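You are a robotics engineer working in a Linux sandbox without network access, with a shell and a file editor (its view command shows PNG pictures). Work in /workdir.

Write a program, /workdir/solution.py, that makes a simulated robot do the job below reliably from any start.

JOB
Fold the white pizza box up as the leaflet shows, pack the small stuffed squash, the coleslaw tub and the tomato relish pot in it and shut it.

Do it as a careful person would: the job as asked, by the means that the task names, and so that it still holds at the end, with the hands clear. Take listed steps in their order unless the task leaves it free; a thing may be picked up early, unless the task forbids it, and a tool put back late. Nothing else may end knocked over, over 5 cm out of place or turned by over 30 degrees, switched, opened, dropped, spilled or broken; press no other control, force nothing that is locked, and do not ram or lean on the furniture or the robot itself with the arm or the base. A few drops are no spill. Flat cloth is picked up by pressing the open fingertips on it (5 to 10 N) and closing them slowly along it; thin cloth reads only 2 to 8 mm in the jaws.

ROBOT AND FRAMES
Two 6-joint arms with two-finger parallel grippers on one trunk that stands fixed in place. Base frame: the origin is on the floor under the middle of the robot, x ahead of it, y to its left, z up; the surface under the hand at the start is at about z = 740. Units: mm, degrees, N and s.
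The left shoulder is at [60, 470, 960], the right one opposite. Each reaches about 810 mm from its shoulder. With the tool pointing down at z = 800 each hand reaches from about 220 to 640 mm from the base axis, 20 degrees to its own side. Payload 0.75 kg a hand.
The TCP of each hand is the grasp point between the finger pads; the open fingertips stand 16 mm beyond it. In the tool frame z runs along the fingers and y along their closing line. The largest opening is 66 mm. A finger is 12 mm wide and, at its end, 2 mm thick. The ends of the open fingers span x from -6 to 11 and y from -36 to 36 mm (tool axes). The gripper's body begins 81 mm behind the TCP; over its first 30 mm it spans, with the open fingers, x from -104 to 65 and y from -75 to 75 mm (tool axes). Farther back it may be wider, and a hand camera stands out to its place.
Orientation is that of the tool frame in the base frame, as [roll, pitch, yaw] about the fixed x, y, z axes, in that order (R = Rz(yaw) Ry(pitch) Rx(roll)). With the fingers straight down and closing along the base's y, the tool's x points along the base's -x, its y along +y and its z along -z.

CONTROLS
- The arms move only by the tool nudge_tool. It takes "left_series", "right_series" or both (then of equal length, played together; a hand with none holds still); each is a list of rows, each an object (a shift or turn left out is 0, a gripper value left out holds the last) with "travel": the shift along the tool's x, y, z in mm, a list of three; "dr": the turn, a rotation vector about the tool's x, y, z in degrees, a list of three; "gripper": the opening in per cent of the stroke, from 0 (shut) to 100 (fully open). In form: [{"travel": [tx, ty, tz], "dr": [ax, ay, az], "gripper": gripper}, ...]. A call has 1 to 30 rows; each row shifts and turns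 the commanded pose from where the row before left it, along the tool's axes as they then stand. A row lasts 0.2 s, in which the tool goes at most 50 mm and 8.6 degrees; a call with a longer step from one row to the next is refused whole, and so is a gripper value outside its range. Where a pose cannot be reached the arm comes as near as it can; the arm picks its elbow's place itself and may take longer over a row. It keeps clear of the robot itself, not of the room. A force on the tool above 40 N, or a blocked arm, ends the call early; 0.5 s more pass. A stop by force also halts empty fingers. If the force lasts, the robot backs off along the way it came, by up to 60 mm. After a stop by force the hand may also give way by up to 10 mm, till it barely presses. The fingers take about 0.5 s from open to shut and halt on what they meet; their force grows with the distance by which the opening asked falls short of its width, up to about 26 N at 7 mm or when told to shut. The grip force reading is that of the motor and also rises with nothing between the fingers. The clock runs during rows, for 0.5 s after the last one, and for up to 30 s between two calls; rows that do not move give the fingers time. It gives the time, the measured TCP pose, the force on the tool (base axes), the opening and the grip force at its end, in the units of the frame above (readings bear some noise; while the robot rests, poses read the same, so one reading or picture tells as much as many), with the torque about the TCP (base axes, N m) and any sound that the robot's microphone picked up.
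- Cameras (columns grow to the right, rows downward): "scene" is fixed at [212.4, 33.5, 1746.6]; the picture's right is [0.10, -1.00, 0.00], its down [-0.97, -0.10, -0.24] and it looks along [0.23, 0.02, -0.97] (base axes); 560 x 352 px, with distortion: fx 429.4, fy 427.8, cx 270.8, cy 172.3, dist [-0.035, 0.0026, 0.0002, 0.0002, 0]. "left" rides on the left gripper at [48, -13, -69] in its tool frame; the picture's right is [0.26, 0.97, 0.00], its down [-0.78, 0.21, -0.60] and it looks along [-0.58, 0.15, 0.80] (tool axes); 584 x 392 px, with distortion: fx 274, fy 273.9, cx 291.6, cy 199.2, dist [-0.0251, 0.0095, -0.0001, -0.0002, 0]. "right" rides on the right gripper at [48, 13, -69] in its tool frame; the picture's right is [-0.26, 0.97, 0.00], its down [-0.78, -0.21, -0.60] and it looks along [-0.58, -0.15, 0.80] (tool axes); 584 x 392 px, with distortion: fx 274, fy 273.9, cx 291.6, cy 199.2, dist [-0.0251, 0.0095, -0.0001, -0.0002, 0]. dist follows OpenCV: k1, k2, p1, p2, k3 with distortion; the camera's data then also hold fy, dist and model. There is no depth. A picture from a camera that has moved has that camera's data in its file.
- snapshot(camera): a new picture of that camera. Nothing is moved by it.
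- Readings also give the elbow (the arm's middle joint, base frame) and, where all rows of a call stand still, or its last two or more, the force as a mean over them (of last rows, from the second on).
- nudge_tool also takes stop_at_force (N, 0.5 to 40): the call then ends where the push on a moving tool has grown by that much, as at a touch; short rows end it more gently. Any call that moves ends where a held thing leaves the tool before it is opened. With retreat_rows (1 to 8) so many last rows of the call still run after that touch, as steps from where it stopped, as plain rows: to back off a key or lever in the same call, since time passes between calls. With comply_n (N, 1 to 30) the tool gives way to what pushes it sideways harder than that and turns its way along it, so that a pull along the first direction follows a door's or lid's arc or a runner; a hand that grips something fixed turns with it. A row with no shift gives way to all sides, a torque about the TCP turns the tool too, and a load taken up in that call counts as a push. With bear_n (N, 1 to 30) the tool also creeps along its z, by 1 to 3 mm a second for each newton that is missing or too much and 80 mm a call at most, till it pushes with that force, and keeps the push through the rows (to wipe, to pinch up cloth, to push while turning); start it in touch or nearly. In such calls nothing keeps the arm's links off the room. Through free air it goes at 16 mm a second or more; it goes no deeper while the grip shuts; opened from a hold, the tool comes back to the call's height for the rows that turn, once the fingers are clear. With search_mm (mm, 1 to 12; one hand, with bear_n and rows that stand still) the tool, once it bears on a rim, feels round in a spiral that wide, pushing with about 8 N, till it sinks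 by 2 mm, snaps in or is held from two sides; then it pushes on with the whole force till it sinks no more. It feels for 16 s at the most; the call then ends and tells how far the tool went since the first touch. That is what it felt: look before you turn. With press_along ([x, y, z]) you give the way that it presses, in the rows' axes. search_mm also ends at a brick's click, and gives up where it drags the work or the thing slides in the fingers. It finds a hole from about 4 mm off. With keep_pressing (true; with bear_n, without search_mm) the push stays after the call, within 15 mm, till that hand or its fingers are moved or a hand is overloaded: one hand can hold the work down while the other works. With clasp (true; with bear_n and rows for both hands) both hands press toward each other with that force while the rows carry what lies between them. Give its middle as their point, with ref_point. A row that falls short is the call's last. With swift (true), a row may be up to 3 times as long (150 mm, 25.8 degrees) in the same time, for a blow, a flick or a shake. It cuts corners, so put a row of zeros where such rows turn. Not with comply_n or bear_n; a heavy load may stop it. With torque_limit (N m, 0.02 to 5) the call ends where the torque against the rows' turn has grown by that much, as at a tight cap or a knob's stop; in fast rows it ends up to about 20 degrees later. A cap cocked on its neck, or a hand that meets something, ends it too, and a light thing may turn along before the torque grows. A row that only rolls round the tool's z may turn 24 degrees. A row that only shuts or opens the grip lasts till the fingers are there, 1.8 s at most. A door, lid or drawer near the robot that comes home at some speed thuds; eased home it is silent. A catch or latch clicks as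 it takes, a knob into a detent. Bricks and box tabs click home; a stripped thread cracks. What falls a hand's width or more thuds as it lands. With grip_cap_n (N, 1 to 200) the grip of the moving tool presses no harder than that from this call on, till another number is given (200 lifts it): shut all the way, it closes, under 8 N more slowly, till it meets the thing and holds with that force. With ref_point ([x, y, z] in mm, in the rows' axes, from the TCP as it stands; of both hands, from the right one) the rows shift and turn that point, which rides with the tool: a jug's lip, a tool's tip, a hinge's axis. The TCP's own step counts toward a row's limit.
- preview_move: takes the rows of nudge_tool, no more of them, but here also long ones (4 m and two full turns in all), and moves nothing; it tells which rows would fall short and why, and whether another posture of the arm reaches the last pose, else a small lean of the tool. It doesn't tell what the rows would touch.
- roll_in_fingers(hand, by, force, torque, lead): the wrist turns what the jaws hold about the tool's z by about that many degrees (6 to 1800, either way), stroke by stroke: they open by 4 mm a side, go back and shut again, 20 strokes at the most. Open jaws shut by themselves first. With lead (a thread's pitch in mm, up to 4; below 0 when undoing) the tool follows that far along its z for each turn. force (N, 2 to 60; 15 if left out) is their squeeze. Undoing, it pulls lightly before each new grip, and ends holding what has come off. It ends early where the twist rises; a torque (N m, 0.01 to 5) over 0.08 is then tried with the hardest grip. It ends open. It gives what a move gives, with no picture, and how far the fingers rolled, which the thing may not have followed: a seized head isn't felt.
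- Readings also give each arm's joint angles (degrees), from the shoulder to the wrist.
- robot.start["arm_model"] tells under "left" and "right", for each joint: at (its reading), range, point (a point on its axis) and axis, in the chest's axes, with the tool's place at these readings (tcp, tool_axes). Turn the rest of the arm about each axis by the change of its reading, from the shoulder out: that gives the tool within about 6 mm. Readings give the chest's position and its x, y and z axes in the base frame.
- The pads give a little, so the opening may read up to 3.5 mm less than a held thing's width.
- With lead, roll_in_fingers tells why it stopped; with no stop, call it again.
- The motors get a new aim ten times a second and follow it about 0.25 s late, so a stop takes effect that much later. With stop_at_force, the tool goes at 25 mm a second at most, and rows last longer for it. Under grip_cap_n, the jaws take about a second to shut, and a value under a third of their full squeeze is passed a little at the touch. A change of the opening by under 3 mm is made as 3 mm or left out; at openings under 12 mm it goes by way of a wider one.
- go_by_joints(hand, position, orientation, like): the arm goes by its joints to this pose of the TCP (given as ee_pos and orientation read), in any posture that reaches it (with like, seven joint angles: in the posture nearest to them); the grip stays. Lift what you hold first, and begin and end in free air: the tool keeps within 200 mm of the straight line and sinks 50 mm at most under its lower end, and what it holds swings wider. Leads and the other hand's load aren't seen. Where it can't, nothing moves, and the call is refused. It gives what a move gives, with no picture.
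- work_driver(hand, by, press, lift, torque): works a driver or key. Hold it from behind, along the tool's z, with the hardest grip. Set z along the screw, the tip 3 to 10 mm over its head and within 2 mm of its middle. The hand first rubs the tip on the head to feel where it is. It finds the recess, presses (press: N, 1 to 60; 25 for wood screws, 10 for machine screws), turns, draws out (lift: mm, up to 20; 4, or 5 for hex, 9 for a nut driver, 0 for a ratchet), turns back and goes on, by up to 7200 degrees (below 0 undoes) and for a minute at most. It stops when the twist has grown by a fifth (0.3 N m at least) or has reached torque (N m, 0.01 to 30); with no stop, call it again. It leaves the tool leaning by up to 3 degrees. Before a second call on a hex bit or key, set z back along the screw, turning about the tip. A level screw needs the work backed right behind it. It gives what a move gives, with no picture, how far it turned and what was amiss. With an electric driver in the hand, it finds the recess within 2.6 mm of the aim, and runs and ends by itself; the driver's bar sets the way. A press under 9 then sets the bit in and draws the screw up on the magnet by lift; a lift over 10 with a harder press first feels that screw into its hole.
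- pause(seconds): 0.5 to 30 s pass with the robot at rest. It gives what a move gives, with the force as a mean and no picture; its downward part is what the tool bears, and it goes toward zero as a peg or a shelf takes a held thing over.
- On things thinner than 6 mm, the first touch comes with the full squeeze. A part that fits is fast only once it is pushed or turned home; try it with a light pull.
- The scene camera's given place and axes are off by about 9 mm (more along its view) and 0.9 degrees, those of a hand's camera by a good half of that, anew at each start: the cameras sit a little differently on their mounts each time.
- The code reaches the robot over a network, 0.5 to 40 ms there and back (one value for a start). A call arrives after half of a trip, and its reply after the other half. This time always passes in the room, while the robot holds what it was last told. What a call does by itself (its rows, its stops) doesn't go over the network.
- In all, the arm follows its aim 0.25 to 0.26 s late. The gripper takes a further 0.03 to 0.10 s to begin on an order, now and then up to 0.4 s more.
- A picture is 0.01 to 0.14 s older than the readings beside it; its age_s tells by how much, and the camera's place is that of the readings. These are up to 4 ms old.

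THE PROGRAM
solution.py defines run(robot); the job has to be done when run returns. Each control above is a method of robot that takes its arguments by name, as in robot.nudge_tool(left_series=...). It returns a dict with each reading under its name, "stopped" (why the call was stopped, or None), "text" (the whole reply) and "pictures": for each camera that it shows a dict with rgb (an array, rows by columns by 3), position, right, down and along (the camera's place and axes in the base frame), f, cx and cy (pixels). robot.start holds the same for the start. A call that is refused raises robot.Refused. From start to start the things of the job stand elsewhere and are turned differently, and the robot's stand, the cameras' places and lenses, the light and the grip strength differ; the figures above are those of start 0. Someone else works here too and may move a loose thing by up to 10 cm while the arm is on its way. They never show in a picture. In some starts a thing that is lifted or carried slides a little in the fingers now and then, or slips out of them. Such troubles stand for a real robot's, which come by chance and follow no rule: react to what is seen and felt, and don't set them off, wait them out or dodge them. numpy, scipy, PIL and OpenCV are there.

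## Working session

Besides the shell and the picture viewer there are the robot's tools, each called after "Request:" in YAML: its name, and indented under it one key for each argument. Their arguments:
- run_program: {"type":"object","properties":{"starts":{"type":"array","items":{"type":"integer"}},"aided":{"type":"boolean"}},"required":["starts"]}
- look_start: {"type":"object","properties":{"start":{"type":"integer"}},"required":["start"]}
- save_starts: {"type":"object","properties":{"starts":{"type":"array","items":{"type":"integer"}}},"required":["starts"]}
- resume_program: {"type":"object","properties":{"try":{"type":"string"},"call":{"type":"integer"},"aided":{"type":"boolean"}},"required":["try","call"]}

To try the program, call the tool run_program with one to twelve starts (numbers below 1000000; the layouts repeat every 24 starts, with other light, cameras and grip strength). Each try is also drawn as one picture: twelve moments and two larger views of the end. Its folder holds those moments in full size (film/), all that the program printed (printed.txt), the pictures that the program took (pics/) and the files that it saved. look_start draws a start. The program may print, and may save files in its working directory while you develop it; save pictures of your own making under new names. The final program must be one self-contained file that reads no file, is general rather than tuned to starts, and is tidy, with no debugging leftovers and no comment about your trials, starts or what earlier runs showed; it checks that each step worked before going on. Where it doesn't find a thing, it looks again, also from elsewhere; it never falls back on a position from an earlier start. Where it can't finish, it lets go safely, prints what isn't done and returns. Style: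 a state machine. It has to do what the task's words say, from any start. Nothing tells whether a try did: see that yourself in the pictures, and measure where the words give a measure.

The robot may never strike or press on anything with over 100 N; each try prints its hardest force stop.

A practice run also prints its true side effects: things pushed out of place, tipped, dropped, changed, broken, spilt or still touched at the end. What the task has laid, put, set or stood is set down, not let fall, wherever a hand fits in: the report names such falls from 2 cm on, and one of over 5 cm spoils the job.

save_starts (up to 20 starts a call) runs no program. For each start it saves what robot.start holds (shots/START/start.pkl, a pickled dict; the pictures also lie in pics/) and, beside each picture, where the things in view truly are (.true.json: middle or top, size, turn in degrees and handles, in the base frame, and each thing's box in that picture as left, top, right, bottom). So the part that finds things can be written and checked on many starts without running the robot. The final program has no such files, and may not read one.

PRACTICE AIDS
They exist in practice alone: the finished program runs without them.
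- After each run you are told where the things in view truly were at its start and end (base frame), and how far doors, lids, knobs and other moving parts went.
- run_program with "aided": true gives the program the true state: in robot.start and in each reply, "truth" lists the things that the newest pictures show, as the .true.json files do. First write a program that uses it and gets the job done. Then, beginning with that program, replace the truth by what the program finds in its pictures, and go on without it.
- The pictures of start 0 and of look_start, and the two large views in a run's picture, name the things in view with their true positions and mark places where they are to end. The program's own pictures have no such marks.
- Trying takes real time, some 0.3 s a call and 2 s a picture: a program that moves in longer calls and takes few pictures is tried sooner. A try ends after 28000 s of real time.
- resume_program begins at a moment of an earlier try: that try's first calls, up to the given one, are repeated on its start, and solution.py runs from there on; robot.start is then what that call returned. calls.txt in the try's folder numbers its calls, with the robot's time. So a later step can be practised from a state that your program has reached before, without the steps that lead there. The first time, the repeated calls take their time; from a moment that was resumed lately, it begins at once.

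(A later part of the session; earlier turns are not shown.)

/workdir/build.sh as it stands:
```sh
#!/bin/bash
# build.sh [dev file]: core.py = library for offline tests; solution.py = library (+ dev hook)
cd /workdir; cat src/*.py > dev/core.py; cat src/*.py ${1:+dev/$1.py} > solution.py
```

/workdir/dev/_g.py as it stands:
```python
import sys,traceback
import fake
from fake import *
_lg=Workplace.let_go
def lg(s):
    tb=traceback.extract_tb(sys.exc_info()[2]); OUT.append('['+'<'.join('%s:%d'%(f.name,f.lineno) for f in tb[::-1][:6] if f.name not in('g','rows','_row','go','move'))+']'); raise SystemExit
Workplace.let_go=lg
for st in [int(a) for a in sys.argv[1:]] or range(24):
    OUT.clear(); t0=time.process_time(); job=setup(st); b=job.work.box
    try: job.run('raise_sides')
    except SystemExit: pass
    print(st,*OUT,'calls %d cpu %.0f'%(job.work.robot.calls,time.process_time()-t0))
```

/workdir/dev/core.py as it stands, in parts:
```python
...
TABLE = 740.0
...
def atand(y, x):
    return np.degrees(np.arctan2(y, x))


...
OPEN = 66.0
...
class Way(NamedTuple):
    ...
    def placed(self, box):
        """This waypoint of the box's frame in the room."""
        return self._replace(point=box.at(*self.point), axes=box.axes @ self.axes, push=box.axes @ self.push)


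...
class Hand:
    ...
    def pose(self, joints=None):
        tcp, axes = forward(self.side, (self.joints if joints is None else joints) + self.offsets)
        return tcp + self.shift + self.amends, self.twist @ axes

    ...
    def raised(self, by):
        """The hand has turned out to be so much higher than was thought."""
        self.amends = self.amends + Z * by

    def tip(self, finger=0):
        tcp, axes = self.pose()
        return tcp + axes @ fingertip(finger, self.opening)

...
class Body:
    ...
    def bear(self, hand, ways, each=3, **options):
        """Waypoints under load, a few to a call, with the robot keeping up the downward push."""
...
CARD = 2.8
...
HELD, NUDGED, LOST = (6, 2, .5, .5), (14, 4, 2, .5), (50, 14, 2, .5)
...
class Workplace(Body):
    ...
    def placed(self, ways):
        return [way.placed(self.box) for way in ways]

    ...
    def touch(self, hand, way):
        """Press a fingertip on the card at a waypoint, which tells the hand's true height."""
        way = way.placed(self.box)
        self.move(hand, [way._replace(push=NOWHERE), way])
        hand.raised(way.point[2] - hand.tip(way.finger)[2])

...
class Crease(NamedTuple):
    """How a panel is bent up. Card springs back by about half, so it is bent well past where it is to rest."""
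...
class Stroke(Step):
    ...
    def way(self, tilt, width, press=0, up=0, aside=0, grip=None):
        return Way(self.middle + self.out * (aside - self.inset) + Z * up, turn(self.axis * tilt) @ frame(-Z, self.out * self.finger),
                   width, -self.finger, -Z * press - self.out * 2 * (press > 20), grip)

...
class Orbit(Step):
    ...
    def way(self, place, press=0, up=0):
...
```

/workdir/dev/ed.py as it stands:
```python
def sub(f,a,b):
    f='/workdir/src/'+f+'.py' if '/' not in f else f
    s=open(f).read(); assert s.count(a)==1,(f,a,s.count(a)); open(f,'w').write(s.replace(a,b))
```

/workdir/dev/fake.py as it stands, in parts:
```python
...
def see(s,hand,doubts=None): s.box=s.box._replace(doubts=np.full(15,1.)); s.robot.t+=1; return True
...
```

```bash
cd /workdir/dev; cat > _f.py <<'EOF'
from ed import sub
sub('b_arm', '''        self.opening = reading[self.name + "_opening"]
''', '''        self.opening, self.squeeze = reading[self.name + "_opening"], reading[self.name + "_gripper_force"]
''')
sub('b_arm', '''    def tip(self, finger=0):
        tcp, axes = self.pose()
''', '''    def tip(self, finger=0, joints=None):
        tcp, axes = self.pose(joints)
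''')
sub('g_fold', '''Crease(FLAP, 40.5, (0, -45, 45), 97, 125, 0, (178, 27, 10))]''', '''Crease(FLAP, 40.5, (0, -45, 45), 95, 125, 0, (178, 27, 6))]''')
sub('h_lid', '(FLAP, 103, 3)', '(FLAP, 100, 3)')
sub('g_fold', '''                work.touch(hand, self.way(0, OPEN, 16))
                level = 0
            work.see(hand, [HELD])
''', '''                work.touch(hand, self.way(0, OPEN, 16))
                work.see(hand, [HELD])
                level = 0
''')
sub('g_fold', '''                work.bear(hand, work.placed([self.way(level, OPEN, self.PRESS)]))
                return level
''', '''                return self.load(work, level, rest < self.LOW)
''')
sub('g_fold', '''        outer = hand.tip(self.finger)[2]
        work.bear(hand, work.placed([self.way(1, OPEN, 20)]))
        inner = hand.tip(-self.finger)[2]
        hand.raised(TABLE + CARD - inner)
        return np.degrees((outer - inner) / OPEN)
''', '''        on_table = hand.joints
        work.bear(hand, work.placed([self.way(1, OPEN, 20)]))
        hand.raised(TABLE + CARD - hand.tip(-self.finger)[2])
        work.see(hand, [HELD])
        return np.degrees((hand.tip(self.finger, on_table)[2] - hand.tip(-self.finger)[2]) / OPEN)

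    def tilt(self, work):
        along = work.right.pose()[1][:, 2] @ work.box.axes
        return atand(along @ self.out, -along[2])

    def load(self, work, level, flat):
        """Bear on the card, with the outer fingertip right down if the panel is flat; returns the tilt to ask for."""
        asked = level
        work.bear(work.right, work.placed([self.way(asked, OPEN, self.PRESS)]))
        for _ in range(2):
            if flat and self.tilt(work) > level + .4:
                asked -= min(self.tilt(work) - level, 1.5)
                work.bear(work.right, work.placed([self.way(asked, OPEN, self.PRESS)]))
        return asked
''')
sub('g_fold', '''        work.bear(hand, work.placed(ways[:1] * 3), grip_cap_n=squeeze)
        if not work.bear(hand, work.placed(ways[1:])):
            return (rest + angle) / 2
''', '''        work.bear(hand, work.placed(ways[:1] * 3), grip_cap_n=squeeze * (1 + .1 * min(work.setbacks, 2)))
        went_on = work.bear(hand, work.placed(ways[1:4]))
        if rest < self.LOW and hand.squeeze < 2:
            return rest  # the edge has slipped from the finger
        if not (went_on and work.bear(hand, work.placed(ways[4:]))):
            return (rest + angle) / 2
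''')
sub('g_fold', '''        hand = work.right
        along = hand.pose()[1][:, 2] @ work.box.axes
        top, width = max(atand(along @ self.out, -along[2]), 1), hand.opening
''', '''        hand = work.right
        top, width = max(self.tilt(work), 1), hand.opening
''')
sub('g_fold', 'ANCHOR, PRESS, HOLD, REST = (-22, 63), 20, 5, 99', 'ANCHOR, PRESS, HOLD, REST = (-22, 63), 20, 2.5, 96')
EOF
python3 _f.py; grep -n "opening" fake.py; cd ..; grep -n "nbe\|fbe" runs/099_start46/out.txt | grep -E "LOOK" | cut -c1-220 | head -20;  grep -n "nbe\|fbe" runs/099_start16/out.txt | grep -E "LOOK" | cut -c1-220 | head -12
```

```text
12:        for h,(p,R,w) in s.p.items(): r.update({h+'_ee_pos':p,h+'_orientation':Rotation.from_matrix(R).as_euler('xyz',degrees=True),h+'_opening':w,h+'_contact_force':[0,0,0]})
29:  LOOK 11 right 89 0.98 blur 1.3 moved [-4.3 0.1] -0.0 err [-1.5 4.5] 0.5 rise 0.2 [-0.2 -0.0] fs 16(16)~1.5 ffe 0(0)~0.9 fbe 0(0)~5.0 0.3s
33:  LOOK 12 right 51 0.87 blur 1.3 moved [-1.3 -0.6] -0.1 err [-2.8 4.0] 0.4 rise 1.1 [0.2 0.0] fbe 1(0)~0.8 0.2s
38:  LOOK 13 right 51 0.86 blur 1.3 moved [-2.3 1.5] -0.1 err [-2.7 4.0] 0.4 rise -0.1 [-0.0 0.1] fbe 1(0)~0.8 0.2s
54:  LOOK 16 right 68 0.93 blur 1.3 moved [-11.2 -4.9] 0.1 err [-1.1 3.4] 0.4 rise -0.2 [-0.1 -0.1] fs 28(28)~1.2 ffe 0(0)~0.9 fbe 1(0)~5.0 0.4s
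58:  LOOK 17 right 50 0.87 blur 1.3 moved [-0.9 0.2] -0.0 err [-2.0 3.5] 0.4 rise 1.0 [0.2 -0.0] fbe 1(0)~1.0 0.2s
63:  LOOK 18 right 49 0.87 blur 1.3 moved [-1.7 -2.9] 0.0 err [-3.0 4.5] 0.5 rise -0.1 [-0.1 0.1] fbe 1(0)~1.0 0.2s
79:  LOOK 21 right 54 0.91 blur 1.6 moved [-8.1 -1.1] -0.3 err [-2.5 7.2] 0.4 rise 0.3 [0.1 0.1] fs 65(66)~0.7 ffe 1(-0)~0.5 fbe 1(0)~5.0 0.5s
83:  LOOK 22 right 66 0.90 blur 1.0 moved [-0.3 -0.6] -0.1 err [-2.8 6.7] 0.3 rise -1.3 [0.1 0.1] fbe 1(0)~5.0 0.2s
87:  LOOK 23 right 27 0.79 blur 0.8 moved [0.4 -1.2] -0.0 err [-2.4 5.5] 0.3 rise -0.2 [-0.3 0.1] fbe 1(0)~5.0 0.1s
95:  LOOK 24 right 57 0.84 blur 1.1 moved [-8.7 -3.7] 0.1 err [-2.3 6.1] 0.3 rise -0.4 [0.1 -0.1] fs 84(84)~0.4 ffe -1(-1)~0.4 fbe -9(-1)~5.0 0.4s
99:  LOOK 25 right 57 0.89 blur 1.5 moved [-0.7 -3.2] 0.3 err [-2.9 2.9] 0.6 rise 1.2 [-0.0 0.0] fbe -2(-1)~0.9 0.2s
107:  LOOK 26 right 45 0.84 blur 1.6 moved [-67.0 0.4] 0.8 err [-3.1 3.3] 1.2 rise 0.0 [0.0 0.0] fbe -3(-1)~0.7 0.4s
140:  LOOK 33 right 96 0.91 blur 0.9 moved [-0.9 0.2] 0.2 err [-1.9 5.3] 0.9 rise 0.0 [-0.0 -0.0] ns 14(13)~1.4 nfe 0(0)~0.9 nbe 1(0)~5.0 0.3s
144:  LOOK 34 right 90 0.90 blur 0.9 moved [0.2 0.1] 0.1 err [-1.7 5.4] 1.0 rise -0.2 [0.0 -0.0] nbe 1(0)~5.0 0.2s
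148:  LOOK 35 right 55 0.88 blur 1.3 moved [-0.3 -0.1] -0.1 err [-2.1 5.3] 0.9 rise 0.1 [-0.0 0.0] nbe 1(0)~5.0 0.1s
156:  LOOK 36 right 74 0.80 blur 0.9 moved [2.7 -0.8] -0.1 err [-1.4 5.4] 0.7 rise -0.5 [-0.0 -0.1] ns 32(32)~0.7 nfe 0(0)~0.6 ffe -1(4)~1.9 nbe 1(0)~5.0 0.4s
160:  LOOK 37 right 79 0.85 blur 0.8 moved [-0.1 -0.0] 0.0 err [-1.6 5.4] 0.7 rise -0.3 [-0.0 -0.0] ffe -1(4)~2.0 nbe 1(0)~5.0 0.2s
164:  LOOK 38 right 53 0.91 blur 0.6 moved [-0.5 -0.0] -0.0 err [-2.1 5.4] 0.7 rise 0.2 [0.0 0.2] ffe -1(4)~2.0 nbe 1(0)~5.0 0.2s
173:  LOOK 39 right 72 0.84 blur 1.0 moved [-1.2 -2.0] 0.4 err [-1.4 5.4] 1.1 rise -0.3 [0.1 -0.1] ns 71(71)~0.6 nfe 0(-0)~0.4 nbe 1(-0)~5.0 0.5s
177:  LOOK 40 right 71 0.86 blur 0.8 moved [-0.0 -0.0] -0.0 err [-1.4 5.4] 1.1 rise -0.2 [0.0 -0.0] nbe 1(-0)~5.0 0.2s
30:  LOOK 12 right 85 0.98 blur 1.3 moved [-3.5 3.0] -0.4 err [0.1 2.5] -0.9 rise -0.5 [-0.0 0.1] fs 16(17)~1.6 ffe 0(-0)~0.9 fbe 0(0)~4.9 0.3s
34:  LOOK 13 right 77 0.98 blur 1.4 moved [-0.0 0.4] 0.0 err [0.1 3.0] -0.9 rise 0.3 [0.0 0.1] fbe 1(0)~4.8 0.2s
40:  LOOK 14 right 39 0.84 blur 1.3 moved [1.1 0.1] -0.2 err [1.2 3.0] -1.0 rise 0.1 [0.1 0.1] fbe -0(0)~3.9 0.2s
48:  LOOK 15 right 70 0.91 blur 1.5 moved [-2.2 0.5] 0.1 err [-0.1 2.5] -1.0 rise -0.6 [-0.0 0.0] fs 29(29)~1.4 ffe 0(-0)~0.9 fbe 1(0)~4.1 0.4s
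52:  LOOK 16 right 62 0.90 blur 1.6 moved [-0.0 0.1] -0.1 err [-0.1 2.6] -1.1 rise -0.0 [0.1 0.0] fbe 2(0)~3.4 0.1s
57:  LOOK 17 right 52 0.90 blur 1.1 moved [1.3 0.9] -0.0 err [1.2 3.5] -1.1 rise 0.4 [0.0 0.1] fbe 1(0)~3.2 0.1s
66:  LOOK 18 right 50 0.83 blur 2.0 moved [-4.0 0.4] -0.7 err [-0.9 3.6] -0.8 rise -0.0 [0.0 0.0] fs 70(71)~0.6 ffe -1(-1)~0.6 fbe -0(-1)~2.1 0.5s
82:  LOOK 21 right 51 0.77 blur 1.7 moved [-5.3 1.0] 0.2 err [-0.5 2.1] -0.6 rise 0.0 [-0.0 -0.0] fs 87(87)~0.5 ffe -10(-10)~2.0 fbe -10(-10)~2.3 0.5s
109:  LOOK 26 right 99 0.97 blur 1.1 moved [-3.1 0.4] 0.1 err [-0.5 -0.6] -0.4 rise 0.3 [0.0 -0.1] ns 14(15)~1.6 nfe 1(0)~1.0 nbe -0(0)~5.0 0.4s
113:  LOOK 27 right 95 0.97 blur 1.2 moved [0.4 -0.4] 0.0 err [-0.0 -0.9] -0.4 rise 0.5 [0.0 -0.0] nbe -0(0)~5.0 0.1s
119:  LOOK 28 right 56 0.88 blur 0.7 moved [0.6 -0.1] -0.1 err [0.5 -1.0] -0.5 rise 0.1 [0.1 0.2] nbe -0(0)~5.0 0.1s
127:  LOOK 29 right 68 0.85 blur 1.3 moved [0.6 -0.3] -0.3 err [-0.1 -0.8] -0.8 rise -0.2 [-0.0 -0.2] ns 34(34)~0.9 nfe 1(0)~0.7 nbe -0(0)~5.0 0.4s
```

```bash
cd /workdir/dev; cat > _f.py <<'EOF'
from ed import sub
sub('g_fold', 'ANCHOR, PRESS, HOLD, REST = (-22, 63), 20, 2.5, 96', 'ANCHOR, PRESS, HOLD, REST, LEAST = (-22, 63), 20, 2.5, 96, 87')
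sub('g_fold', 'ANCHOR, PRESS, HOLD, REST = (-30, 25), 23, 3, 66', 'ANCHOR, PRESS, HOLD, REST, LEAST = (-30, 25), 23, 3, 66, 54')
sub('j_main', 'kind.REST - 12', 'kind.LEAST')
EOF
python3 _f.py; sed -i "s/h+'_opening':w,/h+'_opening':w,h+'_gripper_force':8,/" fake.py; cd ..; ./build.sh hook; cd dev; cat all.sh; timeout 500 bash all.sh 2>&1 | cut -c1-160 | tail -30
```

```text
cd /workdir; ./build.sh; cd dev; export OMP_NUM_THREADS=1 OPENBLAS_NUM_THREADS=1
python3 _g.py 0 1 2 3 4 5 6 7 8 9 10 11 > /tmp/a.txt 2>&1 & python3 _g.py 12 13 14 15 16 17 18 19 20 21 22 23 > /tmp/b.txt 2>&1; wait; cat /tmp/a.txt /tmp/b.txt | sed 's/FRONT FRONT/FRONT/'
0 SIDES >389,-216,-5 >433,-214,-25 EARS >364,-200,-5 ROLL FRONT FRONT >350,-195,-5 Lock!20 EARS FLAPS >478,-65,-25 LID >454,-85,5 PACK >370,15,5 reL14/0 coL0/0 
1 SIDES >407,-233,11 >446,-257,-29 EARS ROLL >430,-281,-9 FRONT FRONT EARS FLAPS >468,-65,-29 >540,-65,-19 LID >456,-85,1 PACK >396,-5,1 reL21/0 coL14/0 sqFL38/
2 SIDES >428,-305,-24 EARS >395,-112,-14 ROLL >395,-132,26 FRONT FRONT EARS FLAPS >423,-10,-24 LID >387,-70,-4 PACK reL38/0 coL21/0 sqL21/0 LID >411,-130,-64 LI
3 SIDES >453,-229,-31 EARS >394,-257,-11 ROLL FRONT FRONT EARS FLAPS >526,-100,-31 LID >418,-100,-11 PACK >370,20,-1 reL14/0 coL0/0 sqL0/0 LID >382,-140,-61 LID
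4 SIDES >419,-86,-17 >418,-90,-17 >412,-68,-17 EARS >428,-81,3 >368,-241,33 ROLL FRONT FRONT >364,-134,23 EARS FLAPS >443,-60,-27 >467,0,-7 LID >419,-100,-7 PAC
5 SIDES >492,-429,42 EARS >355,-183,22 >379,-163,12 ROLL FRONT FRONT EARS FLAPS >368,-286,42 LID >356,-126,2 PACK >332,-46,-98 reL14/0 coL21/0 sqL0/0 LID >380,-
6 SIDES EARS >446,-211,-27 ROLL >374,-211,13 FRONT FRONT EARS FLAPS >365,-274,43 LID >341,-134,3 PACK reR14/0 coR27/0 sqL27/0 LID >377,-134,-57 LID HANDS calls 
7 SIDES >356,-144,-1 >412,-164,-21 EARS >343,-189,-1 ROLL FRONT FRONT >331,-144,19 EARS FLAPS >443,-31,-21 >467,9,-11 LID >407,-71,-11 PACK >359,9,-1 reL14/0 co
8 SIDES >363,-171,30 Stro2!23 Stro2!23 >363,-138,30 Stro1!24 >354,-156,30 >462,-396,30 >353,-230,0 EARS >399,-150,0 >375,-130,-10 ROLL >351,-190,10 FRONT FRONT 
9 SIDES >412,-199,-14 >372,-201,-4 EARS >428,-219,-24 ROLL >404,-259,-4 FRONT FRONT EARS FLAPS >327,-423,26 >447,-123,-34 LID >339,-143,-4 PACK reR14/0 coR21/0 
10 SIDES >359,-126,-5 >415,-163,-15 EARS >339,-205,5 ROLL FRONT FRONT EARS FLAPS >428,-50,-25 >440,-30,-5 LID >380,-70,-5 PACK reR27/0 coL21/0 sqL21/0 LID >356,
11 SIDES >431,-195,-24 EARS ROLL >357,-204,6 FRONT FRONT EARS FLAPS >484,-68,-24 LID >424,-88,-14 PACK >376,-28,36 reL21/0 coL14/0 sqFL38/-9 sqL21/0 LID >376,-1
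12 SIDES >454,-224,-30 EARS >408,-252,0 ROLL FRONT FRONT EARS FLAPS >456,-77,-30 >516,-57,-10 LID >420,-97,-10 PACK reR38/0 >396,-37,0 coL14/0 sqL21/0 LID >432,
13 SIDES >459,-188,23 Stro1!24 >475,-206,23 Stro1!25 >466,-205,23 >434,-183,13 >426,-202,13 Stro2!16 >419,-184,13 Stro2!23 >412,-166,13 Stro2!20 EARS >447,-69,1
14 SIDES >425,-198,-21 EARS >355,-223,-1 ROLL FRONT FRONT EARS FLAPS >462,-88,-21 >498,-108,-31 LID >390,-108,-11 PACK >318,-68,-91 reL21/0 coL21/0 sqL0/0 LID >
15 SIDES >379,-167,20 >449,-177,-30 EARS >391,-205,40 ROLL FRONT FRONT >436,-156,40 EARS FLAPS >456,-74,-10 LID PACK >384,26,0 reL14/0 coL0/0 sqL0/0 LID >396,-1
16 SIDES >356,-213,7 >426,-114,-23 EARS >321,-161,7 ROLL FRONT FRONT EARS FLAPS >425,-25,-23 >461,-45,-13 LID >389,-45,-13 PACK >353,-45,-33 >341,-25,-103 reL0/
17 SIDES >366,-187,13 >411,-193,-17 EARS >330,-158,3 ROLL FRONT FRONT >331,-113,33 EARS FLAPS >430,-35,-27 LID >394,-75,-7 PACK reL38/0 coL21/0 sqL21/0 LID >382
18 SIDES >479,-278,-41 EARS ROLL >410,-300,-1 FRONT FRONT EARS FLAPS >421,-405,19 LID >373,-165,-1 PACK >397,-185,-1 reR14/0 coR27/0 sqFL21/-18 sqR27/0 LID >397
19 SIDES >383,-214,-6 EARS >451,-211,-16 ROLL >415,-251,4 FRONT FRONT EARS FLAPS >372,-415,24 LID >360,-135,-6 PACK reR21/0 coR27/0 sqL27/0 LID >372,-155,-66 LI
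20 SIDES >413,-204,-11 >458,-259,-31 EARS ROLL >435,-287,-11 FRONT FRONT EARS FLAPS >543,-90,-21 LID >435,-70,9 PACK >411,10,9 reL21/0 coL14/0 sqL21/0 LID >423,
21 SIDES >368,-195,6 >424,-198,-24 EARS >319,-164,6 ROLL FRONT FRONT >356,-139,26 EARS FLAPS >438,-44,-24 LID PACK >366,-24,-24 reL21/0 coL14/0 sqL0/0 LID >378,
22 SIDES Stro2!17 >316,-252,-2 Stro2!17 >321,-252,-2 Stro2!17 Stro2!21 >391,-231,-2 Stro1!8 Stro1!12 Stro1!16 Stro1!19 EARS >383,-252,-2 Orbi!24 >359,-272,8 >31
23 SIDES >396,-187,8 >394,-189,8 >500,-171,-32 EARS >430,-339,-22 ROLL FRONT FRONT >412,-193,18 EARS FLAPS >524,-40,-12 LID >416,-80,-12 PACK >404,-0,8 reL21/0 
```

```bash
cd /workdir; ./build.sh hook
```

```text
(no output)
```

Request:
run_program:
  starts: [50,8,13,22,20,23,27,2,5,14,4,11]
  aided: true

```text
start 50: the program ran to its end; ended at 1081 s after 666 calls; force stops 2, the hardest at 45 N; side effects: none; picture: runs/101_start50/film.png
truly, at the start (base frame, mm): white pizza box middle [383.0, -87.0, 741.0], turned 176.0 degrees; small stuffed squash middle [542.0, 233.0, 768.0], turned -89.0 degrees; white pizza box inside top [383.0, -88.0, 743.0], turned 176.0 degrees; coleslaw tub middle [422.0, 231.0, 769.0], turned -89.0 degrees; tomato relish pot middle [345.0, 229.0, 765.0], turned -89.0 degrees; cherry cheese board middle [467.0, 231.0, 745.0], turned -89.0 degrees; white pizza box right side middle [258.0, -78.0, 741.0], turned to 0.0 degrees (shut 90.0, open 0.0); white pizza box back wall middle [376.0, -198.0, 741.0], turned to -0.0 degrees (shut 90.0, open 0.0); white pizza box right back ear middle [250.0, -188.0, 741.0], turned to 0.0 degrees (shut 90.0, open 0.0); white pizza box front wall middle [391.0, 24.0, 741.0], turned to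 -0.0 degrees (shut 90.0, open 0.0); white pizza box right front ear middle [266.0, 34.0, 741.0], turned to -0.0 degrees (shut 90.0, open 0.0); white pizza box left side middle [509.0, -95.0, 741.0], turned to 0.0 degrees (shut 90.0, open 0.0); white pizza box wall top middle [393.0, 52.0, 741.0], turned to -0.0 degrees (shut 90.0, open 0.0); white pizza box left back ear middle [502.0, -206.0, 741.0], turned to 0.0 degrees (shut 90.0, open 0.0); white pizza box lid middle [369.0, -303.0, 741.0], turned to 0.0 degrees (shut 90.0, open 0.0); white pizza box right lid wing middle [253.0, -299.0, 741.0], turned to 0.0 degrees (shut 90.0, open 0.0)
truly, at the end (base frame, mm): white pizza box middle [389.0, -141.0, 741.0], turned 124.0 degrees; small stuffed squash middle [357.0, -108.0, 761.0], turned 125.0 degrees; white pizza box inside top [387.0, -142.0, 743.0], turned 124.0 degrees; coleslaw tub middle [434.0, -158.0, 762.0], turned 96.0 degrees; tomato relish pot middle [380.0, -200.0, 758.0], turned 131.0 degrees; white pizza box left back ear middle [363.0, -247.0, 765.0], turned to 96.4 degrees (shut 90.0, open 0.0); checked napkin middle [603.0, -705.0, 760.0], its own corners [[695.0, -662.0, 741.0], [656.0, -754.0, 741.0], [617.0, -821.0, 756.0], [504.0, -583.0, 741.0]], 30% lying open; white pizza box left side middle [445.0, -225.0, 766.0], turned to 91.1 degrees (shut 90.0, open 0.0); cherry cheese board middle [467.0, 231.0, 745.0], turned -89.0 degrees; white pizza box back wall middle [317.0, -189.0, 766.0], turned to 89.7 degrees (shut 90.0, open 0.0)
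truly, parts that move: white pizza box right side turns from 90 (shut) to 0 (open) degrees: 0 at the start, 0 to 148.1 on the way, 89.7 at the end; white pizza box back wall turns from 90 (shut) to 0 (open) degrees: -0 at the start, -0.8 to 91.4 on the way, 89.7 at the end; white pizza box right back ear turns from 90 (shut) to 0 (open) degrees: 0 at the start, -27.9 to 167 on the way, 95.5 at the end; white pizza box front wall turns from 90 (shut) to 0 (open) degrees: -0 at the start, -0.2 to 90.5 on the way, 89.5 at the end; white pizza box right front ear turns from 90 (shut) to 0 (open) degrees: -0 at the start, -27.8 to 124.3 on the way, 89.6 at the end; white pizza box left side turns from 90 (shut) to 0 (open) degrees: 0 at the start, 0 to 147.9 on the way, 91.1 at the end; white pizza box wall top turns from 90 (shut) to 0 (open) degrees: -0 at the start, -0 to 134.3 on the way, 83.2 at the end; white pizza box left back ear turns from 90 (shut) to 0 (open) degrees: 0 at the start, -27.8 to 168.9 on the way, 96.4 at the end

start 8: the program ran to its end; ended at 1187 s after 734 calls; force stops 1, the hardest at 40 N; side effects: none; picture: runs/101_start8/film.png
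truly, at the start (base frame, mm): white pizza box middle [327.0, -151.0, 741.0], turned -150.0 degrees; small stuffed squash middle [446.0, 137.0, 768.0], turned -95.0 degrees; white pizza box inside top [328.0, -153.0, 743.0], turned -150.0 degrees; coleslaw tub middle [326.0, 146.0, 769.0], turned -95.0 degrees; tomato relish pot middle [249.0, 152.0, 765.0], turned -95.0 degrees; white pizza box back wall middle [383.0, -248.0, 741.0], turned to -0.0 degrees (shut 90.0, open 0.0); white pizza box left back ear middle [492.0, -184.0, 741.0], turned to 0.0 degrees (shut 90.0, open 0.0); white pizza box left side middle [436.0, -88.0, 741.0], turned to 0.0 degrees (shut 90.0, open 0.0); white pizza box right back ear middle [274.0, -310.0, 741.0], turned to 0.0 degrees (shut 90.0, open 0.0); white pizza box right side middle [218.0, -215.0, 741.0], turned to 0.0 degrees (shut 90.0, open 0.0); white pizza box lid middle [436.0, -339.0, 741.0], turned to 0.0 degrees (shut 90.0, open 0.0); white pizza box front wall middle [271.0, -55.0, 741.0], turned to -0.0 degrees (shut 90.0, open 0.0); cherry cheese board middle [371.0, 143.0, 745.0], turned -95.0 degrees; white pizza box left lid wing middle [538.0, -284.0, 741.0], turned to 0.0 degrees (shut 90.0, open 0.0); white pizza box inner wall middle [243.0, -7.0, 741.0], turned to -0.0 degrees (shut 90.0, open 0.0); white pizza box wall top middle [257.0, -31.0, 741.0], turned to -0.0 degrees (shut 90.0, open 0.0)
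truly, at the end (base frame, mm): white pizza box middle [335.0, -81.0, 741.0], turned 180.0 degrees; small stuffed squash middle [289.0, -90.0, 761.0], turned 180.0 degrees; white pizza box inside top [335.0, -83.0, 743.0], turned 180.0 degrees; coleslaw tub middle [378.0, -52.0, 762.0], turned -179.0 degrees; tomato relish pot middle [385.0, 145.0, 765.0], turned -95.0 degrees; white pizza box lid flap middle [334.0, -217.0, 936.0], turned to 102.7 degrees (shut 90.0, open 0.0); white pizza box left lid wing middle [445.0, -209.0, 863.0], turned to 42.5 degrees (shut 90.0, open 0.0); white pizza box lid middle [334.0, -220.0, 857.0], turned to 30.6 degrees (shut 90.0, open 0.0); white pizza box right lid wing middle [223.0, -207.0, 863.0], turned to 41.8 degrees (shut 90.0, open 0.0); white pizza box left back ear middle [409.0, -162.0, 766.0], turned to 95.7 degrees (shut 90.0, open 0.0); white pizza box back wall middle [334.0, -185.0, 759.0], turned to 46.5 degrees (shut 90.0, open 0.0); white pizza box right back ear middle [260.0, -160.0, 766.0], turned to 98.3 degrees (shut 90.0, open 0.0); white pizza box left side middle [437.0, -82.0, 766.0], turned to 89.0 degrees (shut 90.0, open 0.0); pizza box leaflet middle [682.0, -203.0, 873.0], turned -71.0 degrees; white pizza box right side middle [233.0, -80.0, 766.0], turned to 89.3 degrees (shut 90.0, open 0.0); white pizza box wall top middle [336.0, 2.0, 791.0], turned to 87.3 degrees (shut 90.0, open 0.0)
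truly, parts that move: white pizza box back wall turns from 90 (shut) to 0 (open) degrees: -0 at the start, -1.4 to 91.4 on the way, 46.5 at the end; white pizza box left back ear turns from 90 (shut) to 0 (open) degrees: 0 at the start, -24.4 to 167.7 on the way, 95.7 at the end; white pizza box left side turns from 90 (shut) to 0 (open) degrees: 0 at the start, 0 to 146.4 on the way, 89 at the end; white pizza box right back ear turns from 90 (shut) to 0 (open) degrees: 0 at the start, -28.5 to 172 on the way, 98.3 at the end; white pizza box right side turns from 90 (shut) to 0 (open) degrees: 0 at the start, 0 to 148.3 on the way, 89.3 at the end; white pizza box lid turns from 90 (shut) to 0 (open) degrees: 0 at the start, -0.7 to 57.5 on the way, 30.6 at the end; white pizza box front wall turns from 90 (shut) to 0 (open) degrees: -0 at the start, -0.2 to 90.5 on the way, 89.4 at the end; white pizza box left lid wing turns from 90 (shut) to 0 (open) degrees: 0 at the start, 0 to 94.4 on the way, 42.5 at the end

start 13: the program ran to its end; ended at 1052 s after 664 calls; force stops 0; side effects: none; picture: runs/101_start13/film.png
truly, at the start (base frame, mm): white pizza box middle [411.0, -48.0, 741.0], turned -157.0 degrees; small stuffed squash middle [504.0, 229.0, 768.0], turned -86.0 degrees; white pizza box inside top [412.0, -50.0, 743.0], turned -157.0 degrees; coleslaw tub middle [385.0, 221.0, 769.0], turned -86.0 degrees; tomato relish pot middle [308.0, 216.0, 765.0], turned -86.0 degrees; cherry cheese board middle [430.0, 224.0, 745.0], turned -86.0 degrees; white pizza box right side middle [295.0, -97.0, 741.0], turned to 0.0 degrees (shut 90.0, open 0.0); white pizza box front wall middle [368.0, 54.0, 741.0], turned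 to -0.0 degrees (shut 90.0, open 0.0); white pizza box inner wall middle [347.0, 105.0, 741.0], turned to -0.0 degrees (shut 90.0, open 0.0); white pizza box right front ear middle [252.0, 7.0, 741.0], turned to -0.0 degrees (shut 90.0, open 0.0); white pizza box wall top middle [357.0, 80.0, 741.0], turned to -0.0 degrees (shut 90.0, open 0.0); white pizza box left front ear middle [484.0, 104.0, 741.0], turned to -0.0 degrees (shut 90.0, open 0.0); white pizza box back wall middle [454.0, -151.0, 741.0], turned to -0.0 degrees (shut 90.0, open 0.0); white pizza box right back ear middle [338.0, -199.0, 741.0], turned to 0.0 degrees (shut 90.0, open 0.0); white pizza box left side middle [528.0, 0.0, 741.0], turned to 0.0 degrees (shut 90.0, open 0.0); white pizza box left back ear middle [570.0, -102.0, 741.0], turned to 0.0 degrees (shut 90.0, open 0.0)
truly, at the end (base frame, mm): white pizza box middle [408.0, -146.0, 741.0], turned 114.0 degrees; small stuffed squash middle [387.0, -104.0, 761.0], turned -65.0 degrees; white pizza box inside top [406.0, -147.0, 743.0], turned 114.0 degrees; coleslaw tub middle [447.0, -172.0, 762.0], turned -160.0 degrees; tomato relish pot middle [387.0, -201.0, 758.0], turned -137.0 degrees; checked napkin middle [553.0, -704.0, 760.0], its own corners [[645.0, -662.0, 741.0], [606.0, -754.0, 741.0], [567.0, -821.0, 756.0], [454.0, -583.0, 741.0]], 30% lying open; white pizza box left back ear middle [364.0, -248.0, 766.0], turned to 93.7 degrees (shut 90.0, open 0.0); white pizza box left side middle [450.0, -239.0, 766.0], turned to 89.2 degrees (shut 90.0, open 0.0); cherry cheese board middle [430.0, 224.0, 745.0], turned -86.0 degrees; white pizza box back wall middle [329.0, -182.0, 766.0], turned to 90.1 degrees (shut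 90.0, open 0.0)
truly, parts that move: white pizza box right side turns from 90 (shut) to 0 (open) degrees: 0 at the start, 0 to 147.2 on the way, 90.1 at the end; white pizza box front wall turns from 90 (shut) to 0 (open) degrees: -0 at the start, -0.2 to 91.6 on the way, 89.4 at the end; white pizza box inner wall turns from 90 (shut) to 0 (open) degrees: -0 at the start, -2 to 108.7 on the way, 93.9 at the end; white pizza box right front ear turns from 90 (shut) to 0 (open) degrees: -0 at the start, -26.1 to 127 on the way, 89.6 at the end; white pizza box wall top turns from 90 (shut) to 0 (open) degrees: -0 at the start, -0 to 135.6 on the way, 85.2 at the end; white pizza box left front ear turns from 90 (shut) to 0 (open) degrees: -0 at the start, -26.6 to 127.6 on the way, 89.6 at the end; white pizza box back wall turns from 90 (shut) to 0 (open) degrees: -0 at the start, -1 to 90.6 on the way, 90.1 at the end; white pizza box right back ear turns from 90 (shut) to 0 (open) degrees: 0 at the start, -26.4 to 168.1 on the way, 94.6 at the end

start 22: the program ran to its end; ended at 1485 s after 901 calls; force stops 12, the hardest at 58 N; side effects: supper box is still touched; supper box roll is still touched; supper box inner is still touched; supper box left side is still touched; supper box flap is still touched; supper relish does not stay where it was left; picture: runs/101_start22/film.png
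truly, at the start (base frame, mm): white pizza box middle [311.0, -292.0, 741.0], turned 178.0 degrees; small stuffed squash middle [462.0, 81.0, 768.0], turned -65.0 degrees; white pizza box inside top [311.0, -293.0, 743.0], turned 178.0 degrees; coleslaw tub middle [353.0, 31.0, 769.0], turned -65.0 degrees; tomato relish pot middle [283.0, -1.0, 765.0], turned -65.0 degrees; white pizza box inner wall middle [318.0, -125.0, 741.0], turned to -0.0 degrees (shut 90.0, open 0.0); cherry cheese board middle [394.0, 50.0, 745.0], turned -65.0 degrees; white pizza box wall top middle [317.0, -152.0, 741.0], turned to -0.0 degrees (shut 90.0, open 0.0); white pizza box left back ear middle [433.0, -407.0, 741.0], turned to 0.0 degrees (shut 90.0, open 0.0); white pizza box front wall middle [316.0, -180.0, 741.0], turned to -0.0 degrees (shut 90.0, open 0.0); pizza box leaflet middle [615.0, -341.0, 873.0], turned -87.0 degrees; white pizza box left lid wing middle [419.0, -516.0, 741.0], turned to 0.0 degrees (shut 90.0, open 0.0); white pizza box right front ear middle [190.0, -175.0, 741.0], turned to -0.0 degrees (shut 90.0, open 0.0); white pizza box back wall middle [307.0, -403.0, 741.0], turned to -0.0 degrees (shut 90.0, open 0.0); white pizza box left side middle [438.0, -296.0, 741.0], turned to 0.0 degrees (shut 90.0, open 0.0); white pizza box lid middle [304.0, -509.0, 741.0], turned to 0.0 degrees (shut 90.0, open 0.0)
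truly, at the end (base frame, mm): white pizza box middle [153.0, -323.0, 912.0], turned 46.0 degrees; white pizza box front wall middle [205.0, -372.0, 967.0], turned to 89.4 degrees (shut 90.0, open 0.0); white pizza box wall top middle [196.0, -364.0, 988.0], turned to 93.9 degrees (shut 90.0, open 0.0); white pizza box inner wall middle [200.0, -368.0, 964.0], turned to 85.3 degrees (shut 90.0, open 0.0); white pizza box lid flap middle [180.0, -348.0, 972.0], turned to 149.0 degrees (shut 90.0, open 0.0); white pizza box right side middle [216.0, -244.0, 935.0], turned to 91.4 degrees (shut 90.0, open 0.0); white pizza box right lid wing middle [210.0, -242.0, 940.0], turned to 88.3 degrees (shut 90.0, open 0.0); white pizza box lid middle [135.0, -305.0, 956.0], turned to 91.6 degrees (shut 90.0, open 0.0); white pizza box left lid wing middle [75.0, -383.0, 940.0], turned to 88.2 degrees (shut 90.0, open 0.0); white pizza box left side middle [77.0, -390.0, 934.0], turned to 91.3 degrees (shut 90.0, open 0.0); white pizza box back wall middle [88.0, -260.0, 902.0], turned to 87.1 degrees (shut 90.0, open 0.0); pizza box leaflet middle [616.0, -341.0, 873.0], turned -87.0 degrees
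truly, parts that move: white pizza box inner wall turns from 90 (shut) to 0 (open) degrees: -0 at the start, -2.4 to 104.4 on the way, 85.3 at the end; white pizza box wall top turns from 90 (shut) to 0 (open) degrees: -0 at the start, -0 to 133.5 on the way, 93.9 at the end; white pizza box left back ear turns from 90 (shut) to 0 (open) degrees: 0 at the start, -19.4 to 169.2 on the way, 93.8 at the end; white pizza box front wall turns from 90 (shut) to 0 (open) degrees: -0 at the start, -0.2 to 90.5 on the way, 89.4 at the end; white pizza box left lid wing turns from 90 (shut) to 0 (open) degrees: 0 at the start, 0 to 90.7 on the way, 88.2 at the end; white pizza box right front ear turns from 90 (shut) to 0 (open) degrees: -0 at the start, -20.1 to 127.6 on the way, 89.6 at the end; white pizza box back wall turns from 90 (shut) to 0 (open) degrees: -0 at the start, -1.8 to 90.7 on the way, 87.1 at the end; white pizza box left side turns from 90 (shut) to 0 (open) degrees: 0 at the start, 0 to 144.6 on the way, 91.3 at the end

start 20: the program ran to its end; ended at 1113 s after 704 calls; force stops 0; side effects: none; picture: runs/101_start20/film.png
truly, at the start (base frame, mm): white pizza box middle [437.0, -44.0, 741.0], turned 169.0 degrees; small stuffed squash middle [580.0, 238.0, 768.0], turned -88.0 degrees; white pizza box inside top [436.0, -46.0, 743.0], turned 169.0 degrees; coleslaw tub middle [460.0, 233.0, 769.0], turned -88.0 degrees; tomato relish pot middle [383.0, 230.0, 765.0], turned -88.0 degrees; white pizza box right side middle [313.0, -20.0, 741.0], turned to -0.0 degrees (shut 90.0, open 0.0); white pizza box right back ear middle [292.0, -129.0, 741.0], turned to 0.0 degrees (shut 90.0, open 0.0); white pizza box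 right front ear middle [334.0, 90.0, 741.0], turned to -0.0 degrees (shut 90.0, open 0.0); white pizza box back wall middle [415.0, -154.0, 741.0], turned to -0.0 degrees (shut 90.0, open 0.0); cherry cheese board middle [505.0, 235.0, 745.0], turned -88.0 degrees; white pizza box front wall middle [458.0, 65.0, 741.0], turned to -0.0 degrees (shut 90.0, open 0.0); white pizza box wall top middle [463.0, 92.0, 741.0], turned to -0.0 degrees (shut 90.0, open 0.0); white pizza box inner wall middle [468.0, 119.0, 741.0], turned to -0.0 degrees (shut 90.0, open 0.0); white pizza box right lid wing middle [281.0, -239.0, 741.0], turned to 0.0 degrees (shut 90.0, open 0.0); white pizza box left side middle [560.0, -68.0, 741.0], turned to 0.0 degrees (shut 90.0, open 0.0); white pizza box lid middle [395.0, -258.0, 741.0], turned to -0.0 degrees (shut 90.0, open 0.0)
truly, at the end (base frame, mm): white pizza box middle [431.0, -139.0, 741.0], turned 123.0 degrees; small stuffed squash middle [397.0, -100.0, 761.0], turned 123.0 degrees; white pizza box inside top [430.0, -139.0, 743.0], turned 123.0 degrees; coleslaw tub middle [477.0, -153.0, 762.0], turned 177.0 degrees; tomato relish pot middle [424.0, -191.0, 758.0], turned 128.0 degrees; white pizza box left back ear middle [403.0, -245.0, 766.0], turned to 93.4 degrees (shut 90.0, open 0.0); white pizza box left lid wing middle [483.0, -222.0, 770.0], turned to 87.7 degrees (shut 90.0, open 0.0); white pizza box left side middle [486.0, -224.0, 766.0], turned to 89.3 degrees (shut 90.0, open 0.0); white pizza box back wall middle [358.0, -185.0, 766.0], turned to 90.5 degrees (shut 90.0, open 0.0); cherry cheese board middle [505.0, 235.0, 745.0], turned -88.0 degrees; checked napkin middle [653.0, -705.0, 760.0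], its own corners [[745.0, -662.0, 741.0], [706.0, -754.0, 741.0], [667.0, -821.0, 756.0], [554.0, -583.0, 741.0]], 30% lying open
truly, parts that move: white pizza box right side turns from 90 (shut) to 0 (open) degrees: -0 at the start, -0 to 144 on the way, 90.1 at the end; white pizza box right back ear turns from 90 (shut) to 0 (open) degrees: 0 at the start, -18 to 166.1 on the way, 94.9 at the end; white pizza box right front ear turns from 90 (shut) to 0 (open) degrees: -0 at the start, -17.7 to 125.7 on the way, 89.6 at the end; white pizza box back wall turns from 90 (shut) to 0 (open) degrees: -0 at the start, -0.7 to 90.7 on the way, 90.5 at the end; white pizza box front wall turns from 90 (shut) to 0 (open) degrees: -0 at the start, -0.6 to 91.2 on the way, 89.4 at the end; white pizza box wall top turns from 90 (shut) to 0 (open) degrees: -0 at the start, -0 to 119.6 on the way, 91.1 at the end; white pizza box inner wall turns from 90 (shut) to 0 (open) degrees: -0 at the start, -1.3 to 104.9 on the way, 88.1 at the end; white pizza box right lid wing turns from 90 (shut) to 0 (open) degrees: 0 at the start, 0 to 93.7 on the way, 87.9 at the end

start 23: the program ran to its end; ended at 1452 s after 859 calls; force stops 0; side effects: none; picture: runs/101_start23/film.png
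truly, at the start (base frame, mm): white pizza box middle [456.0, -147.0, 741.0], turned -172.0 degrees; small stuffed squash middle [536.0, 212.0, 768.0], turned -81.0 degrees; white pizza box inside top [456.0, -149.0, 743.0], turned -172.0 degrees; coleslaw tub middle [417.0, 194.0, 769.0], turned -81.0 degrees; tomato relish pot middle [341.0, 183.0, 765.0], turned -81.0 degrees; white pizza box right side middle [331.0, -164.0, 741.0], turned to 0.0 degrees (shut 90.0, open 0.0); cherry cheese board middle [462.0, 201.0, 745.0], turned -81.0 degrees; white pizza box right front ear middle [316.0, -52.0, 741.0], turned to -0.0 degrees (shut 90.0, open 0.0); white pizza box inner wall middle [434.0, 18.0, 741.0], turned to -0.0 degrees (shut 90.0, open 0.0); white pizza box right back ear middle [345.0, -274.0, 741.0], turned to 0.0 degrees (shut 90.0, open 0.0); white pizza box wall top middle [437.0, -10.0, 741.0], turned to -0.0 degrees (shut 90.0, open 0.0); white pizza box front wall middle [441.0, -37.0, 741.0], turned to -0.0 degrees (shut 90.0, open 0.0); white pizza box back wall middle [470.0, -258.0, 741.0], turned to -0.0 degrees (shut 90.0, open 0.0); white pizza box right lid wing middle [369.0, -381.0, 741.0], turned to 0.0 degrees (shut 90.0, open 0.0); white pizza box left side middle [581.0, -131.0, 741.0], turned to 0.0 degrees (shut 90.0, open 0.0); white pizza box left front ear middle [566.0, -19.0, 741.0], turned to -0.0 degrees (shut 90.0, open 0.0)
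truly, at the end (base frame, mm): white pizza box middle [431.0, -127.0, 741.0], turned 123.0 degrees; small stuffed squash middle [401.0, -90.0, 761.0], turned 124.0 degrees; white pizza box inside top [429.0, -128.0, 743.0], turned 123.0 degrees; coleslaw tub middle [477.0, -147.0, 762.0], turned 146.0 degrees; tomato relish pot middle [420.0, -183.0, 758.0], turned -166.0 degrees; white pizza box left back ear middle [403.0, -233.0, 766.0], turned to 94.3 degrees (shut 90.0, open 0.0); white pizza box left side middle [486.0, -212.0, 766.0], turned to 89.7 degrees (shut 90.0, open 0.0); white pizza box back wall middle [358.0, -174.0, 766.0], turned to 90.6 degrees (shut 90.0, open 0.0); cherry cheese board middle [462.0, 201.0, 745.0], turned -82.0 degrees
truly, parts that move: white pizza box right side turns from 90 (shut) to 0 (open) degrees: 0 at the start, 0 to 145.3 on the way, 90.1 at the end; white pizza box right front ear turns from 90 (shut) to 0 (open) degrees: -0 at the start, -20.8 to 124.5 on the way, 89.6 at the end; white pizza box inner wall turns from 90 (shut) to 0 (open) degrees: -0 at the start, -1.2 to 100.8 on the way, 94.3 at the end; white pizza box right back ear turns from 90 (shut) to 0 (open) degrees: 0 at the start, -21.1 to 169.6 on the way, 95.9 at the end; white pizza box wall top turns from 90 (shut) to 0 (open) degrees: -0 at the start, -0 to 138.3 on the way, 84.8 at the end; white pizza box front wall turns from 90 (shut) to 0 (open) degrees: -0 at the start, -0.2 to 90.5 on the way, 89.4 at the end; white pizza box back wall turns from 90 (shut) to 0 (open) degrees: -0 at the start, -0.4 to 90.7 on the way, 90.6 at the end; white pizza box right lid wing turns from 90 (shut) to 0 (open) degrees: 0 at the start, 0 to 94.5 on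 the way, 87.9 at the end

start 27: the program ran to its end; ended at 1187 s after 717 calls; force stops 1, the hardest at 40 N; side effects: none; picture: runs/101_start27/film.png
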